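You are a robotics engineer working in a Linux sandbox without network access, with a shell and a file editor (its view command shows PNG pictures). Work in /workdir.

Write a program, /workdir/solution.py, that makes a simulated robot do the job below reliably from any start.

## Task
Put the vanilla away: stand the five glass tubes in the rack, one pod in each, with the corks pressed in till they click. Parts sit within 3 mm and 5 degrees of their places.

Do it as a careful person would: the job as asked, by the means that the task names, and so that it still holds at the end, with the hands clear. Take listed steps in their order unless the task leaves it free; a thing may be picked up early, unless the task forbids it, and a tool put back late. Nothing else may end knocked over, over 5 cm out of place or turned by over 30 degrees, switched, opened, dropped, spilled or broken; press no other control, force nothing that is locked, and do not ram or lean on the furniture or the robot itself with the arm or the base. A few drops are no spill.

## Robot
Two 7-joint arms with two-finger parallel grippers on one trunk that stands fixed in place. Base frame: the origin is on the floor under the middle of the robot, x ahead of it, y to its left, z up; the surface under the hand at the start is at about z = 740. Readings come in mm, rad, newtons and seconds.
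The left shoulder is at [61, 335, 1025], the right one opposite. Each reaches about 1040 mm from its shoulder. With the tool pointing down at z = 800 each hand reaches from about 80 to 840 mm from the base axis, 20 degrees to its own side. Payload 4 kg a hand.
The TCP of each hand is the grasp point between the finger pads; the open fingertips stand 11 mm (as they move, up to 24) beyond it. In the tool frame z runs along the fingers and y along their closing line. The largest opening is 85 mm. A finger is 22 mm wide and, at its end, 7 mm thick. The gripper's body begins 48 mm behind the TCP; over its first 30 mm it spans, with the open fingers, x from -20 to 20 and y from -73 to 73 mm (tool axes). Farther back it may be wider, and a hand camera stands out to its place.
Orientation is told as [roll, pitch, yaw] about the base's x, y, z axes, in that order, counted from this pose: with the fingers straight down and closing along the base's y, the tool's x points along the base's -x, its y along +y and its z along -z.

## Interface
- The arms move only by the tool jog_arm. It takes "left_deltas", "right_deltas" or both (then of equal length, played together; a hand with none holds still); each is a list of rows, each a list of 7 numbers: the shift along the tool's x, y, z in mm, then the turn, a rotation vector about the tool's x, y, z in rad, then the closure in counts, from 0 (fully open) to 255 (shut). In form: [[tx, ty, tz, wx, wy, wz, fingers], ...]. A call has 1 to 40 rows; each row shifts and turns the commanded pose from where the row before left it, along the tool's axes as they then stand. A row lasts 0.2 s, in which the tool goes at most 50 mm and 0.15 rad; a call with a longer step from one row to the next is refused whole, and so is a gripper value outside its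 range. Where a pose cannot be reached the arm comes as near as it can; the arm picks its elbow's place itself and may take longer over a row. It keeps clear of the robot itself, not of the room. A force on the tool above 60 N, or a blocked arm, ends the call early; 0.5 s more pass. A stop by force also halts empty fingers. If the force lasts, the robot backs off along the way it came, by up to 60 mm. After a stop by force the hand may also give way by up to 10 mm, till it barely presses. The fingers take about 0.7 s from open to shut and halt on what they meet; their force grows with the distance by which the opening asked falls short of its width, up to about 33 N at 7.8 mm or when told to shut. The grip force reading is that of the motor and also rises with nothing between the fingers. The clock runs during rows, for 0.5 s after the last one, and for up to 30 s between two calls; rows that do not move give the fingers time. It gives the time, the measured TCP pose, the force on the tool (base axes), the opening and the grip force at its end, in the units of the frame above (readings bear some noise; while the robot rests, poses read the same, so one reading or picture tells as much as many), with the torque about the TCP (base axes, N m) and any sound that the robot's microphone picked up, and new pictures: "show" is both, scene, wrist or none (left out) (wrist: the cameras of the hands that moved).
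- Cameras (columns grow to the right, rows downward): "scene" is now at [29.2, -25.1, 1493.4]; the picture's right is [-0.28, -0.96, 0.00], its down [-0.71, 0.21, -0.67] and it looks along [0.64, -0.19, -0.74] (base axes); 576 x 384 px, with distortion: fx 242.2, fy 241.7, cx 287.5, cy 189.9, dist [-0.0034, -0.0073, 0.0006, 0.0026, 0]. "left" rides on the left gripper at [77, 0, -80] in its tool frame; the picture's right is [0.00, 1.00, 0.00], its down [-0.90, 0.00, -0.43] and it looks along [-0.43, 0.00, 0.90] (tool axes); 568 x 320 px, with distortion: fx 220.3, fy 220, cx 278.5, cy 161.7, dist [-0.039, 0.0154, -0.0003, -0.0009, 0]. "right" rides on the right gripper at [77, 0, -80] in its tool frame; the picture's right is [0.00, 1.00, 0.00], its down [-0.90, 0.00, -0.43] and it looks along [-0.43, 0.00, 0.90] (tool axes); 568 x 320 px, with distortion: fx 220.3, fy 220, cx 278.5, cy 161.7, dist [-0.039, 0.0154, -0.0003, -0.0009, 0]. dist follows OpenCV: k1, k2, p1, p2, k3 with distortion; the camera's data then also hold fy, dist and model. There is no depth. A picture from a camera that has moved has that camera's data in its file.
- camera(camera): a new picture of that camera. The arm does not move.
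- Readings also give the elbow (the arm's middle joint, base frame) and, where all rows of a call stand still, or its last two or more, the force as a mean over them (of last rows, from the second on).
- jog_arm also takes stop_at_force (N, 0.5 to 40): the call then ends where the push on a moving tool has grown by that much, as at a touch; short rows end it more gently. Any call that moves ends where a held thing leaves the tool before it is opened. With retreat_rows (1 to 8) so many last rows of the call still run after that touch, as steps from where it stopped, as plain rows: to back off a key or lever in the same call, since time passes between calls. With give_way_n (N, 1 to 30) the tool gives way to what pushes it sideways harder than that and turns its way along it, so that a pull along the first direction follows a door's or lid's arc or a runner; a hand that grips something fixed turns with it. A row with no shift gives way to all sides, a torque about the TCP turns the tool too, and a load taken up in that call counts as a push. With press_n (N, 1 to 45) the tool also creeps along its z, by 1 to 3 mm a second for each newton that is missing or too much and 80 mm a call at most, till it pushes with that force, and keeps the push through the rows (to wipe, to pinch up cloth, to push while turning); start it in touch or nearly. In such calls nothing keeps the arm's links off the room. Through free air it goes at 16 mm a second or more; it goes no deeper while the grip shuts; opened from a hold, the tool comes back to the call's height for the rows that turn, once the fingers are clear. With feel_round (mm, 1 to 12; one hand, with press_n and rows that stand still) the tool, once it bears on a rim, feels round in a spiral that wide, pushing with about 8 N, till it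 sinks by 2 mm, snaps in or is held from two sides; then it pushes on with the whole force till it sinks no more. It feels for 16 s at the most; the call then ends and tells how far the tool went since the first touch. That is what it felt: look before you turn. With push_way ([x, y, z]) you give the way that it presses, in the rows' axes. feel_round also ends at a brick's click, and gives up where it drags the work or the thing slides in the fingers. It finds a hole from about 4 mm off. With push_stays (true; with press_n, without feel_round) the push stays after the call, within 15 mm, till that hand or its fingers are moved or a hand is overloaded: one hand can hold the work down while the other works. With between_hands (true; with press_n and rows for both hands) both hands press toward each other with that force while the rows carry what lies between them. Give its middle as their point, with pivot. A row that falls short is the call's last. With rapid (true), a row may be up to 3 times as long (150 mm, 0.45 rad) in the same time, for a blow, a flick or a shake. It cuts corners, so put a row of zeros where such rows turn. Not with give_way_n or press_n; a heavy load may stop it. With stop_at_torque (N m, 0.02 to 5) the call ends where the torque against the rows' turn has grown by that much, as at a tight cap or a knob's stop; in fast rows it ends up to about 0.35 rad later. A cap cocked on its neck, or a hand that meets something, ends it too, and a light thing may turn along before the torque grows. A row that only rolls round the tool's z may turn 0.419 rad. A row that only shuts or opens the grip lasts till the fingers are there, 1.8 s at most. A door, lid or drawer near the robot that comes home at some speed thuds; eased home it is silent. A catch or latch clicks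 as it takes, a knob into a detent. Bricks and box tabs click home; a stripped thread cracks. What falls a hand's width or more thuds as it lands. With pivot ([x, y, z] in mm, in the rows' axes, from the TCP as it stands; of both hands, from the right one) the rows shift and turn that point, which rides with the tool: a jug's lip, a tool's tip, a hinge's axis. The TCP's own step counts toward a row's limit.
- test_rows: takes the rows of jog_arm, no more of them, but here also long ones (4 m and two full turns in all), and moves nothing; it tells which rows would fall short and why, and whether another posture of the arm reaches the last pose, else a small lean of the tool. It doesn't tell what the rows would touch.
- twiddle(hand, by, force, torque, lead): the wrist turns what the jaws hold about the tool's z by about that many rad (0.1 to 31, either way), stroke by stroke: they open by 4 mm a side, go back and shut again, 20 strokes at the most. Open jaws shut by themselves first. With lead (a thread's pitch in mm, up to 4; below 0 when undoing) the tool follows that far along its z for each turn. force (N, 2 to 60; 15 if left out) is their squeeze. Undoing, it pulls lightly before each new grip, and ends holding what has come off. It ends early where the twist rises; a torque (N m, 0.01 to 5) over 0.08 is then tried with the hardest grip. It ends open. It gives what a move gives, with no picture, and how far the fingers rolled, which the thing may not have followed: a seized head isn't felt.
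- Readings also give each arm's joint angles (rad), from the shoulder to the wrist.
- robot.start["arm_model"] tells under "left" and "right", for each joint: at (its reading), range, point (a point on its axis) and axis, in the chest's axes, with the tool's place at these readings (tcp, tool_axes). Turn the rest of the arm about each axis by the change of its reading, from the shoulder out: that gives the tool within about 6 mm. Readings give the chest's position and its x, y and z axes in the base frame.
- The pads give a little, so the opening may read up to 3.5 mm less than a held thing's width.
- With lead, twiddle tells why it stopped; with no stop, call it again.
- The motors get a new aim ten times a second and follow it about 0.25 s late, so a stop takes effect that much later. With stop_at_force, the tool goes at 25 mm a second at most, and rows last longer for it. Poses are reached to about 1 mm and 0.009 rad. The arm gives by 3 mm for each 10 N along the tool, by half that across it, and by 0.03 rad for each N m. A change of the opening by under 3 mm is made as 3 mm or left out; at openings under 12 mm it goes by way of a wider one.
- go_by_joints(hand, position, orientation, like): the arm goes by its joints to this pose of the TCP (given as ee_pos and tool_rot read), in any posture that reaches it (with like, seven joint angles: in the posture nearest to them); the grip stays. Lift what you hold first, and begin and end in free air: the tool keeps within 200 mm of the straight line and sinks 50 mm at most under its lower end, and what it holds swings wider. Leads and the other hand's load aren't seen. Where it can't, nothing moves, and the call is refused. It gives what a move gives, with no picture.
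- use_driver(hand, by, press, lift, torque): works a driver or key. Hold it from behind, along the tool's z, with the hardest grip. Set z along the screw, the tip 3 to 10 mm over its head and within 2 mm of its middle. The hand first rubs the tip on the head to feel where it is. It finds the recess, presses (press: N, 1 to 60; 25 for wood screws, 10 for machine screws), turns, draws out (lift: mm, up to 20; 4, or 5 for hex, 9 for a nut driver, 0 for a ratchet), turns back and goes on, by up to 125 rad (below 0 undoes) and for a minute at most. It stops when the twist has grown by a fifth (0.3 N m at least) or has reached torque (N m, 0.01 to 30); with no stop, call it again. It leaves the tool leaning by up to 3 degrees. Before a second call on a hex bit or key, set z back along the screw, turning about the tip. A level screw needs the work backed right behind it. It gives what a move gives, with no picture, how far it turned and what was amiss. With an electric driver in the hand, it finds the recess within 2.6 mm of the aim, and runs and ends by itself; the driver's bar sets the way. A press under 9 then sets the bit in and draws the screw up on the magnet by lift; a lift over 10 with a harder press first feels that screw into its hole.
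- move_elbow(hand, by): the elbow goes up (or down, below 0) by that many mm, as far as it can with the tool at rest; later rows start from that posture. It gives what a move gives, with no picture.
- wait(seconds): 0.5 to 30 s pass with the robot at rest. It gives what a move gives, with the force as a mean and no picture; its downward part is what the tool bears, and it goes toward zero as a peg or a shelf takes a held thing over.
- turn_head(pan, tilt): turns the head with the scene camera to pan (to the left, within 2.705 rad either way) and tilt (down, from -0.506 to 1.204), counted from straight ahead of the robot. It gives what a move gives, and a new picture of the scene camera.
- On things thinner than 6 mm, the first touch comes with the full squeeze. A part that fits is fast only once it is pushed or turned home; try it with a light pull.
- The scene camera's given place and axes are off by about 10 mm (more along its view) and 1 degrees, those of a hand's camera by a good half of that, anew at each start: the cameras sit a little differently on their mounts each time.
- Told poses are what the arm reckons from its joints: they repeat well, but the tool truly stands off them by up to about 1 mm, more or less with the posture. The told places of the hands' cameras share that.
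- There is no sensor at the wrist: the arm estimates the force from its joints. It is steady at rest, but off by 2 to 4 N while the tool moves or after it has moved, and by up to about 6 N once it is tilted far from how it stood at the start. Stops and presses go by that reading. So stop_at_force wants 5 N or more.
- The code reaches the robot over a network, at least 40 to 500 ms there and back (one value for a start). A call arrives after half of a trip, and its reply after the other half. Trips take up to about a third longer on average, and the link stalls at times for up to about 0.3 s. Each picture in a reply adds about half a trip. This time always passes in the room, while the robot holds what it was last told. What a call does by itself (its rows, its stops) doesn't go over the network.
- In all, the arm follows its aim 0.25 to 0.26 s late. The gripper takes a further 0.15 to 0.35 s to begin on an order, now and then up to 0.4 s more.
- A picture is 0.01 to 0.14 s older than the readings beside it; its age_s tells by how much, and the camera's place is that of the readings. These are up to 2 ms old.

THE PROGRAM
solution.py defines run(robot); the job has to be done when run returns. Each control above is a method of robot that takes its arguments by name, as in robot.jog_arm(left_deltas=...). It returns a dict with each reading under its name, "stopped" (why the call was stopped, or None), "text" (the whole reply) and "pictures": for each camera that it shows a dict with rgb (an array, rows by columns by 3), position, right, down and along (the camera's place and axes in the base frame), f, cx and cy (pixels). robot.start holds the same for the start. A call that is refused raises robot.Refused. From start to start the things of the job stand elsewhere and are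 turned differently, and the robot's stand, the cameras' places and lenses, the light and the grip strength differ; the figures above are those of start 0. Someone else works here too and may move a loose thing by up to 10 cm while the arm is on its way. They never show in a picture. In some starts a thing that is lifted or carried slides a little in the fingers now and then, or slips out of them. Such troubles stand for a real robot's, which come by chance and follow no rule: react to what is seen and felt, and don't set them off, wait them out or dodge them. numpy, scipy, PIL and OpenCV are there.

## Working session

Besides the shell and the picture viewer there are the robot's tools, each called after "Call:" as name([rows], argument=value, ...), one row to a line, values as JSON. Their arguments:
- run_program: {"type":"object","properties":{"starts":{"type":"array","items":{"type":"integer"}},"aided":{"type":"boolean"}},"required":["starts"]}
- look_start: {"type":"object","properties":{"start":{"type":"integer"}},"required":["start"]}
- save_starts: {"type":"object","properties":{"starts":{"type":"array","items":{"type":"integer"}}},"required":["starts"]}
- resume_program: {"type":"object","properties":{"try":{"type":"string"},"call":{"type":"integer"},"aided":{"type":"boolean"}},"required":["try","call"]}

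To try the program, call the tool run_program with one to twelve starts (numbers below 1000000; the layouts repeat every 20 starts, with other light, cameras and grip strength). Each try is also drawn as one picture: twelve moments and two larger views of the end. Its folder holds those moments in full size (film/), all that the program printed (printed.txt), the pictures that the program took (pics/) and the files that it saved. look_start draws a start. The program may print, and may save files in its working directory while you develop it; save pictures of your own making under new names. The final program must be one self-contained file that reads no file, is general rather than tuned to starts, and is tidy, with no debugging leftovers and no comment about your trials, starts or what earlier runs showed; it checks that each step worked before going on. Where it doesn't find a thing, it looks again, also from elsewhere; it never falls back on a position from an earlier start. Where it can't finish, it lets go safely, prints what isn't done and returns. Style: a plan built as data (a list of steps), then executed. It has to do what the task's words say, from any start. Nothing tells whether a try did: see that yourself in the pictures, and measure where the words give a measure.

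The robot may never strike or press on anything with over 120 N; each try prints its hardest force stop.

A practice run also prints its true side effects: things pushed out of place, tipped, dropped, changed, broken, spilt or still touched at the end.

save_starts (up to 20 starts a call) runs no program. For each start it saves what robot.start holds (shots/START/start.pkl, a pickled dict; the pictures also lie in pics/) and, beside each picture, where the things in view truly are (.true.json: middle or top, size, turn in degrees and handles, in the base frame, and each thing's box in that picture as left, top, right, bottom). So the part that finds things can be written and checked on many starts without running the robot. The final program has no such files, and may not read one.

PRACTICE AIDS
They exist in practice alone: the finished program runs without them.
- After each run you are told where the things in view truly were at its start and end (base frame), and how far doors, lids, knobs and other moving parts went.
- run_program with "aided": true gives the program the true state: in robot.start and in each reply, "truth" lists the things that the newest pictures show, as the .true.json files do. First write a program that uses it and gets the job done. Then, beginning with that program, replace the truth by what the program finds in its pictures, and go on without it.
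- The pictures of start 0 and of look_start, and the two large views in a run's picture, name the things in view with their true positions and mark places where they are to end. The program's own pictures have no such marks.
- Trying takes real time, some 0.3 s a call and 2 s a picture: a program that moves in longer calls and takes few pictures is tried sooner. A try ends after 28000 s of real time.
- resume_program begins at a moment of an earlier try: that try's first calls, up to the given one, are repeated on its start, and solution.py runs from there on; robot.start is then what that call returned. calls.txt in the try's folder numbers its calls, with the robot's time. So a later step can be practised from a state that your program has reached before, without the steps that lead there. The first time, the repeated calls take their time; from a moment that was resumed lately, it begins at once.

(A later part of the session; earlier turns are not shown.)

```bash
cd /workdir && ls && cat build.sh && wc -l src/*.py
```

```text
build.sh
dev
out
pics
runs
shots
solution.py
src
src_012
src_v1
start0
tools
#!/bin/sh
# build.sh [dev]: joins the sources to solution.py; "dev" appends the logging wrapper
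cd /workdir && cat src/[a-w]_*.py > solution.py && [ "$1" = dev ] && cat dev/spy.py >> solution.py
python -m pyflakes solution.py 2>/dev/null; python -c "import ast;ast.parse(open('/workdir/solution.py').read())" && wc -l /workdir/solution.py
   73 src/a_geometry.py
  184 src/b_things.py
  271 src/c_arm.py
  143 src/d_view.py
  182 src/e_find.py
  151 src/f_scene.py
  121 src/g_grasp.py
  375 src/h_job.py
 1500 total
```

```bash
cd /workdir && cat src/a_geometry.py src/b_things.py src/c_arm.py
```

```text
import math
import warnings
from contextlib import suppress
from dataclasses import dataclass, replace
from functools import cached_property, lru_cache
from itertools import product

import cv2
import numpy as np
from scipy.spatial.transform import Rotation

X, Y, UP = np.eye(3)
SIDES = ("left", "right")


class Setback(Exception):
    """A step did not work out; it may be tried again."""


class Lost(Setback):
    """Something is not where it was thought to be, so the table has to be surveyed again."""


# ---------------------------------------------------------------- geometry

def unit(v):
    v = np.asarray(v, float)
    return v / np.maximum(np.linalg.norm(v, axis=-1, keepdims=True), 1e-9)


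def dist(a, b):
    return float(np.linalg.norm(np.subtract(a, b)))


def heading(deg):
    return np.array([math.cos(math.radians(deg)), math.sin(math.radians(deg)), 0.0])


def azimuth(v):
    return math.degrees(math.atan2(v[1], v[0]))


def angle(a, b):
    return math.degrees(math.acos(np.clip(unit(a) @ unit(b), -1, 1)))


def spin(vector):
    """The rotation matrix of a rotation vector."""
    return cv2.Rodrigues(np.asarray(vector, float))[0]


def spin_of(matrix):
    return Rotation.from_matrix(matrix).as_rotvec()


def apart(A, B):
    """The angle in degrees between two orientations."""
    return math.degrees(np.linalg.norm(spin_of(A.T @ B)))


def turn(axis, deg):
    return spin(unit(axis) * math.radians(deg))


def at_height(p, z):
    return np.array([p[0], p[1], z], float)


def tool_axes(az, tilt=0.0, roll=0.0):
    """Fingers leaning `tilt` from straight down toward `az`; at no roll the camera is on that side."""
    t, h = math.radians(tilt), heading(az)
    z, x = h * math.sin(t) - UP * math.cos(t), h * math.cos(t) + UP * math.sin(t)
    return np.column_stack([x, np.cross(z, x), z]) @ turn(UP, roll)


# ---------------------------------------------------------------- the things (mm)

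TABLE, BOARD = 740.0, 750.0
HOLE_PITCH, RACK_TOP, RACK_FLOOR, MOUTH = 48.0, 88.0, 18.0, 178.0
HALF_LENGTH = {"tube": 80.0, "pod": 67.0, "cork": 13.5}
RADIUS = {"tube": 11.7, "pod": 4.0, "cork": 13.3}
BOW = {"tube": 0.0, "pod": 3.4, "cork": 0.0}
FLATNESS = {"tube": 1.0, "pod": 0.6, "cork": 1.0}

# A part's outline as (place along the axis, radius), and the rings round it that show as edges.
PROFILE = {"tube": ((-80, 8.5), (-76, 11.9), (0, 12.0), (80, 12.2)),
           "pod": ((-67, 1.2), (-60, 2.2), (-50, 3.5), (-30, 4.3), (30, 4.3), (50, 3.5), (60, 2.2), (67, 1.2)),
           "cork": ((-13.5, 8.3), (-10, 9.3), (-2.5, 9.6), (-2.4, 13.3), (11, 13.3), (13.5, 12.1))}
RINGS = {"tube": ((-80, 8.5), (34, 12.4), (48.6, 12.4), (80, 12.0)),
         "pod": ((-67, 1.2), (67, 1.2)),
         "cork": ((-13.5, 8.3), (-2.4, 13.3), (13.5, 12.1))}

# A fixture's boxes as (middle, half size); its x points away from the robot. The first ones show as edges.
BOXES = {"rack": (((0, 0, 83.5), (22, 135, 4.5)), ((0, 0, 9), (45, 135, 9)), ((0, 0, 21), (22, 135, 3)),
                  ((0, 129, 48.5), (22, 6, 30.5)), ((0, -129, 48.5), (22, 6, 30.5))),
         "table": (((0, 0, -50), (350, 600, 50)),),
         "tray": (((0, 0, 5), (104, 137, 5)),),
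         "board": (((0, 0, 5), (129, 130, 5)), ((85, 0, 16), (4, 118, 6)), ((-3, 0, 16), (4, 118, 6))),
         "card": (((0, 0, 1), (0, 212, 0)), ((90, 0, 30), (90, 220, 30)), ((110, 0, 90), (70, 220, 30)),
                  ((130, 0, 190), (50, 220, 70)))}
EDGED_BOXES = {"rack": 2, "table": 1, "tray": 1, "board": 3, "card": 1}


def solid_gap(excess):
    return np.linalg.norm(np.maximum(excess, 0), axis=-1) + np.minimum(excess.max(axis=-1), 0)


def line_edge(a, b, pitch):
    """Points along a straight edge, each with its tangent."""
    n = max(1, round(dist(a, b) / pitch))
    points = a + np.outer((np.arange(n) + 0.5) / n, np.subtract(b, a))
    return np.stack([points, np.tile(unit(np.subtract(b, a)), (n, 1))], 1)


def ring_edge(centre, radius, u, v, n):
    a = np.arange(n)[:, None] * 2 * math.pi / n
    return np.stack([centre + radius * (np.cos(a) * u + np.sin(a) * v), np.cos(a) * v - np.sin(a) * u], 1)


@lru_cache(maxsize=None)
def fixture_edges(kind):
    edges = []
    for middle, half in BOXES[kind][:EDGED_BOXES[kind]]:
        for axis, signs in product(range(3), product((1, -1), repeat=2)):
            ends = [middle + np.insert(signs, axis, end) * np.array(half, float) for end in (-1, 1)]
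            edges += [line_edge(*ends, 6.0)] if half[axis] else []
    if kind == "rack":
        edges += [ring_edge([0, k * HOLE_PITCH, RACK_TOP], 14.5, *np.eye(3)[:2], 20) for k in range(-2, 3)]
    return np.vstack(edges)


@dataclass(eq=False)
class Fixture:
    """The rack, tray, board or card; `centre` is the middle of its foot, `normal` the azimuth of its x."""
    kind: str
    centre: np.ndarray
    normal: float

    def axes(self):
        return turn(UP, self.normal)

    def hole(self, k, height=RACK_TOP):
        """A point on the axis of the rack's hole k, counted from the right."""
        return self.centre + self.axes() @ [0, (k - 2) * HOLE_PITCH, height]

    def shifted(self, x):
        return Fixture(self.kind, self.centre + x[:3], self.normal + x[5])

    def toward(self, other, share):
        return self.shifted(share * np.r_[other.centre - self.centre, 0, 0, other.normal - self.normal])

    def gap(self, points):
        local = (points - self.centre) @ self.axes()
        return np.min([solid_gap(np.abs(local - middle) - half) for middle, half in BOXES[self.kind]], 0)

    def edges(self, eye):
        return fixture_edges(self.kind) @ self.axes().T + [self.centre, np.zeros(3)]

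    def face(self):
        """The height of the edges that mark it out from above."""
        middle, half = BOXES[self.kind][0]
        return self.centre[2] + middle[2] + half[2]


@dataclass(eq=False)
class Part:
    """A tube, pod or cork. `axis` points to the end that belongs on top, `side` is where a pod's ends bend to."""
    kind: str
    centre: np.ndarray
    axis: np.ndarray
    side: np.ndarray

    @classmethod
    def resting(cls, kind, centre, az=0.0, tilt=0.0):
        return cls(kind, np.array(centre, float), turn(heading(az + 90), tilt) @ UP, heading(az + 90))

    def along(self, s):
        bow = BOW[self.kind] * (np.square(s) / HALF_LENGTH[self.kind] ** 2 - 0.1)
        return self.centre + np.multiply.outer(s, self.axis) + np.multiply.outer(bow, self.side)

    @property
    def az(self):
        return azimuth(self.side) - 90

    @property
    def lying(self):
        return abs(self.axis[2]) < 0.8

    @property
    def foot(self):
        return self.along(-HALF_LENGTH[self.kind])

    @property
    def top(self):
        return self.along(HALF_LENGTH[self.kind])

    def from_tool(self, p, R):
        return Part(self.kind, p + R @ self.centre, R @ self.axis, R @ self.side)

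    def to_tool(self, p, R):
        return self.from_tool(-R.T @ p, R.T)

    def shifted(self, x):
        """Moved by x[:3] mm and turned about its middle by x[3:] degrees."""
        R = spin(np.radians(x[3:]))
        return Part(self.kind, self.centre + x[:3], R @ self.axis, R @ self.side)

    def pivoted(self, s, R):
        """Turned by R about the place s on its axis."""
        pivot = self.along(s)
        return self.from_tool(pivot - R @ pivot, R)

    def section(self):
        """The half axes of its cross-section at radius 1."""
        return np.array([self.side, np.cross(self.axis, self.side) * FLATNESS[self.kind]])

    def gap(self, points):
        s = (points - self.centre) @ self.axis
        across = np.linalg.norm((points - self.along(s)) @ np.linalg.pinv(self.section()), axis=-1)
        return solid_gap(np.stack([across - np.interp(s, *zip(*PROFILE[self.kind])),
                                   np.abs(s) - HALF_LENGTH[self.kind]], -1))

    def cloud(self):
        half, ring = HALF_LENGTH[self.kind], ring_edge(0, RADIUS[self.kind], *self.section(), 4)[:, 0]
        return (self.along(np.linspace(-half, half, 9))[:, None] + ring).reshape(-1, 3)

    def edges(self, eye):
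        """Its two flanks as seen from the eye, and its rings."""
        half, (places, radii) = HALF_LENGTH[self.kind], zip(*PROFILE[self.kind])
        section = self.section()
        u, v = section @ (eye - self.centre) / [1, FLATNESS[self.kind] ** 2]
        facing, spread = math.atan2(v, u), math.acos(RADIUS[self.kind] / max(math.hypot(u, v), 15.0))
        s = np.linspace(1.5 - half, half - 2.5, 9 if half < 20 else 28)[:, None] + [0, 0.01]
        edges = []
        for a in (facing + spread, facing - spread):
            pair = self.along(s) + np.interp(s, places, radii)[..., None] * ([math.cos(a), math.sin(a)] @ section)
            edges.append(np.stack([pair[:, 0], unit(pair[:, 1] - pair[:, 0])], 1))
        for place, radius in RINGS[self.kind]:
            edges.append(ring_edge(self.along(place), radius, *section, max(8, 4 * math.ceil(radius / 2))))
        return np.vstack(edges)

    def face(self):
        """The height of the edges that mark it out from above."""
        return self.centre[2] + HALF_LENGTH[self.kind] * (abs(self.axis[2]) > 0.9)


@dataclass(eq=False)
class Limb:
    """A rod with round ends that stands for a piece of an arm."""
    start: np.ndarray
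    end: np.ndarray
    radius: float

    def gap(self, points):
        span = self.end - self.start
        s = np.clip((points - self.start) @ span / (span @ span), 0, 1)
        return np.linalg.norm(points - self.start - s[..., None] * span, axis=-1) - self.radius


# ---------------------------------------------------------------- the arms

TOOL_AT_REST = np.diag([-1.0, 1.0, -1.0])
MIRROR = {"left": np.eye(3), "right": np.diag([1.0, -1.0, 1.0])}
OUTWARD = {"left": 1, "right": -1}
SHOULDER = np.array([60.0, 330.0, 1025.0])
UPPER_ARM, FOREARM, HAND = 421.0, 314.0, 310.0
REACH = (275.0, 722.0)
JOINT_LIMITS = np.array([2.9, 2.1, 2.9, 2.45, 2.7, 1.92, 2.8])
FULL_OPENING, FINGERTIP, PINCH = 85.0, 23.5, 14.0
TOUCH, PUSH = 7.0, 9.0


def arm_frames(side, q):
    """TCP, tool axes, elbow and wrist for these joint angles."""
    y = np.array([0.0, 1.0, 0.0])
    R = spin(-q[0] * UP) @ spin(q[1] * y) @ spin(q[2] * UP)
    elbow = SHOULDER + UPPER_ARM * R[:, 2]
    R = R @ spin(q[3] * y)
    wrist = elbow + FOREARM * R[:, 2]
    R = R @ spin(q[4] * UP) @ spin(q[5] * y) @ spin((q[6] + math.pi) * UP)
    M = MIRROR[side]
    return M @ (wrist + HAND * R[:, 2]), M @ R @ M, M @ elbow, M @ wrist


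def posture(side, p, R):
    """Comfortable joint angles for a pose, with the elbow up and out; None if there are none."""
    def twist(a, b, about):
        return math.atan2(np.cross(a, b) @ about, a @ b)

    M = MIRROR[side]
    p, R = M @ p, M @ R @ M
    z = R[:, 2]
    wrist = p - z * HAND
    span, line = dist(wrist, SHOULDER), unit(wrist - SHOULDER)
    if not REACH[0] - 1 <= span <= REACH[1] + 1:
        return None
    along = (UPPER_ARM ** 2 - FOREARM ** 2 + span ** 2) / (2 * span)
    up = unit(UP - line * line[2]) * math.sqrt(UPPER_ARM ** 2 - along ** 2)
    for swivel in (30, 45, 15, 60):
        elbow = SHOULDER + line * along + turn(line, -swivel) @ up
        upper, fore = unit(elbow - SHOULDER), unit(wrist - elbow)
        hinge2, hinge4 = unit(np.cross(UP, upper)), unit(np.cross(upper, fore))
        options = []
        for bend in (1, -1):
            hinge6 = bend * unit(np.cross(fore, z))
            q = np.array([-math.atan2(upper[1], upper[0]), math.acos(upper[2]), twist(hinge2, hinge4, upper),
                          math.acos(upper @ fore), twist(hinge4, hinge6, fore),
                          bend * math.radians(angle(fore, z)), twist(hinge6, -R[:, 1], z)])
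            if np.all(np.abs(q) < JOINT_LIMITS):
                options.append(q)
        if options:
            return min(options, key=lambda q: 2 * q[4] ** 2 + q[6] ** 2)
    return None


def within_reach(side, p, R):
    """The place p, moved level toward or away from the shoulder as far as the arm's reach asks."""
    offset = p - R[:, 2] * HAND - MIRROR[side] @ SHOULDER
    level = np.linalg.norm(offset[:2])
    limits = np.sqrt(np.maximum(np.square(REACH) - offset[2] ** 2, 0))
    return p + at_height(offset, 0) * (np.clip(level, *limits) / level - 1)


def shift_joints(side, q, p):
    """Joint angles like q that put the TCP at p; only shoulder and elbow change."""
    q, free = q.copy(), [0, 1, 3]
    for _ in range(15):
        here = arm_frames(side, q)[0]
        if dist(here, p) < 1:
            break
        J = np.column_stack([arm_frames(side, q + 1e-3 * np.eye(7)[i])[0] - here for i in free]) * 1e3
        q[free] += np.clip(np.linalg.solve(J.T @ J + 100 * np.eye(3), J.T @ (p - here)), -0.2, 0.2)
    return q


def straight(start, end, step):
    """Poses along a straight move, without the first."""
    (p0, R0), (p1, R1) = start, end
    w = spin_of(R0.T @ R1)
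    n = max(1, math.ceil(max(dist(p0, p1) / step, np.linalg.norm(w) / 0.13)))
    return [(p0 + (p1 - p0) * i / n, R0 @ spin(w * i / n)) for i in range(1, n + 1)]


@lru_cache(maxsize=None)
def hand_cloud(opening):
    """Points on the surface of a hand with its camera, in the tool frame."""
    def block(x, y, z, pitch=11.0):
        grids = [np.linspace(a, b, 1 + math.ceil(abs(b - a) / pitch)) for a, b in (x, y, z)]
        points = np.stack(np.meshgrid(*grids), -1).reshape(-1, 3)
        return points[((points == points.min(0)) | (points == points.max(0))).any(1)]

    w = opening / 2
    link = np.linspace([0, w + 31, -25], [0, 62 + w / 6, -72], 6)
    finger = np.vstack([block((-11, 11), (w, w + 7), (12, FINGERTIP)), block((-11, 11), (w, w + 11), (-15, 12)),
                        block((-14, 14), (w, w + 31), (-35, -20), 14), link + [8, 0, 0], link - [8, 0, 0]])
    wrist = [heading(a) * (38 if z > -140 else 46) + UP * z for a in range(0, 360, 24) for z in range(-310, -90, 21)]
    return np.vstack([finger, finger * [1, -1, 1], block((-20, 20), (-42, 42), (-100, -48), 16), wrist,
                      block((62, 100), (-18, 18), (-122, -86), 14), block((45, 87), (-48, 48), (-178, -148), 16),
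                      block((-57, -35), (-20, 20), (-127, -86), 14)])


def clearances(poses, cloud, obstacles):
    """For each pose, the least gap between a cloud of points that rides with it and the obstacles."""
    points = np.array([p + cloud @ R.T for p, R in poses]).reshape(-1, len(cloud), 3)
    return np.min([np.full(len(poses), math.inf)] + [thing.gap(points).min(-1) for thing in obstacles], 0)


def clearance(poses, cloud, obstacles):
    return clearances(poses, cloud, obstacles).min(initial=math.inf)


class Arm:
    """One arm. It keeps track of the commanded pose, which the rows of jog_arm build on."""

    def __init__(self, robot, side):
        self.robot, self.side, self.reply = robot, side, robot.start
        self.aim, self.opening = self.pose(), FULL_OPENING
        self.held, self.mount, self.heard = None, np.zeros(6), ""

    def read(self, name):
        return np.array(self.reply[f"{self.side}_{name}"], float)

    def pose(self):
        return self.read("ee_pos"), Rotation.from_euler("xyz", self.read("tool_rot")).as_matrix() @ TOOL_AT_REST

    def is_at(self, p, R, mm, degrees):
        return dist(self.pose()[0], p) < mm and apart(self.pose()[1], R) < degrees

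    def cloud(self, opening=None):
        if self.held is None:
            return hand_cloud(round(self.opening if opening is None else opening))
        return np.vstack([hand_cloud(round(2 * RADIUS[self.held.kind])), self.held.cloud()])

    def limbs(self):
        p, R = self.pose()
        wrist = p - R[:, 2] * HAND
        spread = R[:, 1] * max(28.0, float(self.read("width")) / 2)
        limbs = [Limb(self.read("elbow"), wrist, 52), Limb(wrist, p - R[:, 2] * 110, 48),
                 Limb(p + R @ [-35, 0, -105], p + R @ [78, 0, -105], 30),
                 Limb(p + R @ [65, -28, -163], p + R @ [65, 28, -163], 28),
                 Limb(p - R[:, 2] * 60 + spread, p - R[:, 2] * 60 - spread, 40),
                 Limb(p - R[:, 2] * 60, p + R[:, 2] * 5, 24)]
        return limbs + ([self.held.from_tool(p, R)] if self.held else [])

    def take_reply(self, reply, aim=None):
        """Note where a move to `aim`, or one that found its own way, has left the arm. Tells if it ended at a touch."""
        self.reply, stopped = reply, reply["stopped"] or ""
        self.heard += str(reply.get("heard") or "")
        touched = aim is not None and "row's line" in stopped
        if touched:
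            way = unit(aim[0] - self.aim[0])
            self.aim = self.aim[0] + way * (way @ (self.pose()[0] - self.aim[0])), aim[1]
        else:
            self.aim = aim if aim is not None and not stopped and self.is_at(*aim, 3, 1.5) else self.pose()
        if self.held and self.read("width") < RADIUS[self.held.kind] / 2:
            kind, self.held = self.held.kind, None
            raise Lost(f"the {kind} slipped out of the {self.side} hand")
        if stopped and aim is not None and not touched:
            raise Lost(stopped)
        return touched

    def jog(self, steps, **options):
        closure = round(255 * (1 - self.opening / FULL_OPENING))
        return self.robot.jog_arm(**{f"{self.side}_deltas": [[*step, closure] for step in steps]}, **options)

    def follow(self, poses, **options):
        """Go through the poses, a row each, till the arm falls short or meets a touch that is asked for."""
        while poses:
            poses = straight(self.aim, poses[0], 48.0) + poses[1:]
            chunk, poses = poses[:40], poses[40:]
            steps = [np.r_[R0.T @ (p1 - p0), spin_of(R0.T @ R1)].tolist()
                     for (p0, R0), (p1, R1) in zip([self.aim, *chunk], chunk)]
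            if self.take_reply(self.jog(steps, **options), chunk[-1]) or not self.is_at(*chunk[-1], 12, 5):
                break

    def by_joints(self, p, R, q):
        """Take the posture q at this pose, or a little higher if the robot finds no way there."""
        with warnings.catch_warnings():
            warnings.simplefilter("ignore")  # a level tool has no unique roll and yaw
            angles = Rotation.from_matrix(R @ TOOL_AT_REST).as_euler("xyz").tolist()
        for place in (p + UP * z for z in (0, 7, 14, 21, 28)):
            with suppress(self.robot.Refused):
                reply = self.robot.go_by_joints(hand=self.side, position=place.tolist(), orientation=angles,
                                                like=q.tolist())
                self.take_reply(reply, (place, R))
                break

    def shift(self, offset):
        self.follow(straight(self.aim, (self.aim[0] + offset, self.aim[1]), 30.0))

    def steer(self, p, R):
        """Go to a pose nearby, and make up for what the arm misses it by."""
        for _ in range(4):
            self.follow(straight(self.aim, (p, R), 20.0) + [(p, R)])
            if self.is_at(p, R, 0.8, 0.6) or not self.is_at(p, R, 12, 5):
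                break
            self.aim = self.pose()
        if not self.is_at(p, R, 2.5, 2):
            raise Setback(f"the {self.side} arm does not reach its pose")

    def feel_down(self, drop, step=8.0):
        """Go down till a touch, by `drop` at the most. Tells how much of that was left."""
        bottom = self.pose()[0][2] - drop
        self.follow(straight(self.aim, (self.aim[0] - UP * drop, self.aim[1]), step), stop_at_force=TOUCH)
        return self.pose()[0][2] - bottom

    def push_down(self, rows, **options):
        """Push down lightly for so many rows. Tells how far the hand sank."""
        p, R = self.pose()
        self.take_reply(self.jog([[0] * 6] * rows, press_n=PUSH, push_way=(R.T @ -UP).tolist(), **options))
        return p[2] - self.pose()[0][2]

    def grip(self, opening):
        self.opening = opening
        self.follow([self.aim])
        return float(self.read("width"))

    def look(self):
        self.follow([self.aim])
        picture = self.robot.camera(camera=self.side)["pictures"][self.side]
        return View(picture, self.side, self.pose(), float(self.read("width")), self.mount)

    def swing(self, p, R, q):
        """Stages (place, axes, joint angles) by which the joints turn evenly to q while the TCP stays at p."""
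        start = self.read("joint angles")
        count = math.ceil(np.abs(q - start).max() / 0.6)
        stages = [shift_joints(self.side, start + (q - start) * i / count, p) for i in range(1, count)]
        return [(*arm_frames(self.side, stage)[:2], stage) for stage in stages] + [(p, R, q)]

    def is_awkward(self, p, R, droop):
        """Whether the arm has missed this pose, or holds it with the elbow far from a comfortable place."""
        joints, q = self.read("joint angles"), posture(self.side, p, R)
        return not (self.is_at(p, R, 12, 5) and 0 < joints[1] < q[1] + droop and abs(joints[2] - q[2]) < 2 * droop)

    def sweep(self, p, R, height):
        """A way to the pose that rises to `height`, crosses while the wrist's joints turn evenly, and sinks."""
        (p0, R0), side = self.aim, self.side
        start = (within_reach(side, at_height(p0, max(p0[2], height)), R0), R0)
        end = (within_reach(side, at_height(p, max(p[2], height)), R), R)
        q0, q1 = shift_joints(side, self.read("joint angles"), start[0]), posture(side, *end)
        if q1 is None:
            return None
        if apart(R0, R) < 40 and np.abs(q1 - q0)[4:].max() < 1.5:
            cross = straight(start, end, 45.0)
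        else:
            w0, w1 = (spin_of(arm_frames(side, q)[1].T @ axes) for q, axes in ((q0, R0), (q1, R)))
            cross = [start]
            for t in np.linspace(0, 1, 9)[1:]:
                place = start[0] + (end[0] - start[0]) * t
                axes = arm_frames(side, shift_joints(side, q0 + (q1 - q0) * t, place))[1]
                cross.append((place, axes @ spin(w0 + (w1 - w0) * t)))
            cross = evenly(cross)
        rise = straight(self.aim, start, 45.0) if dist(p0, start[0]) > 1 else []
        sink = straight(end, (p, R), 40.0) if dist(p, end[0]) > 1 else []
        return rise, cross, sink


def evenly(corners):
    """Rows of even length through a list of poses, without the first."""
    legs = list(zip(corners, corners[1:]))
    cost = np.cumsum([0] + [max(dist(a[0], b[0]) / 45, np.linalg.norm(spin_of(a[1].T @ b[1])) / 0.13, 1e-6)
                            for a, b in legs])
    poses = []
    for s in np.linspace(0, cost[-1], math.ceil(cost[-1]) + 1)[1:]:
        i = min(int(np.searchsorted(cost, s)), len(legs)) - 1
        ((p0, R0), (p1, R1)), t = legs[i], (s - cost[i]) / (cost[i + 1] - cost[i])
        poses.append((p0 + (p1 - p0) * t, R0 @ spin(spin_of(R0.T @ R1) * t)))
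    return poses
```

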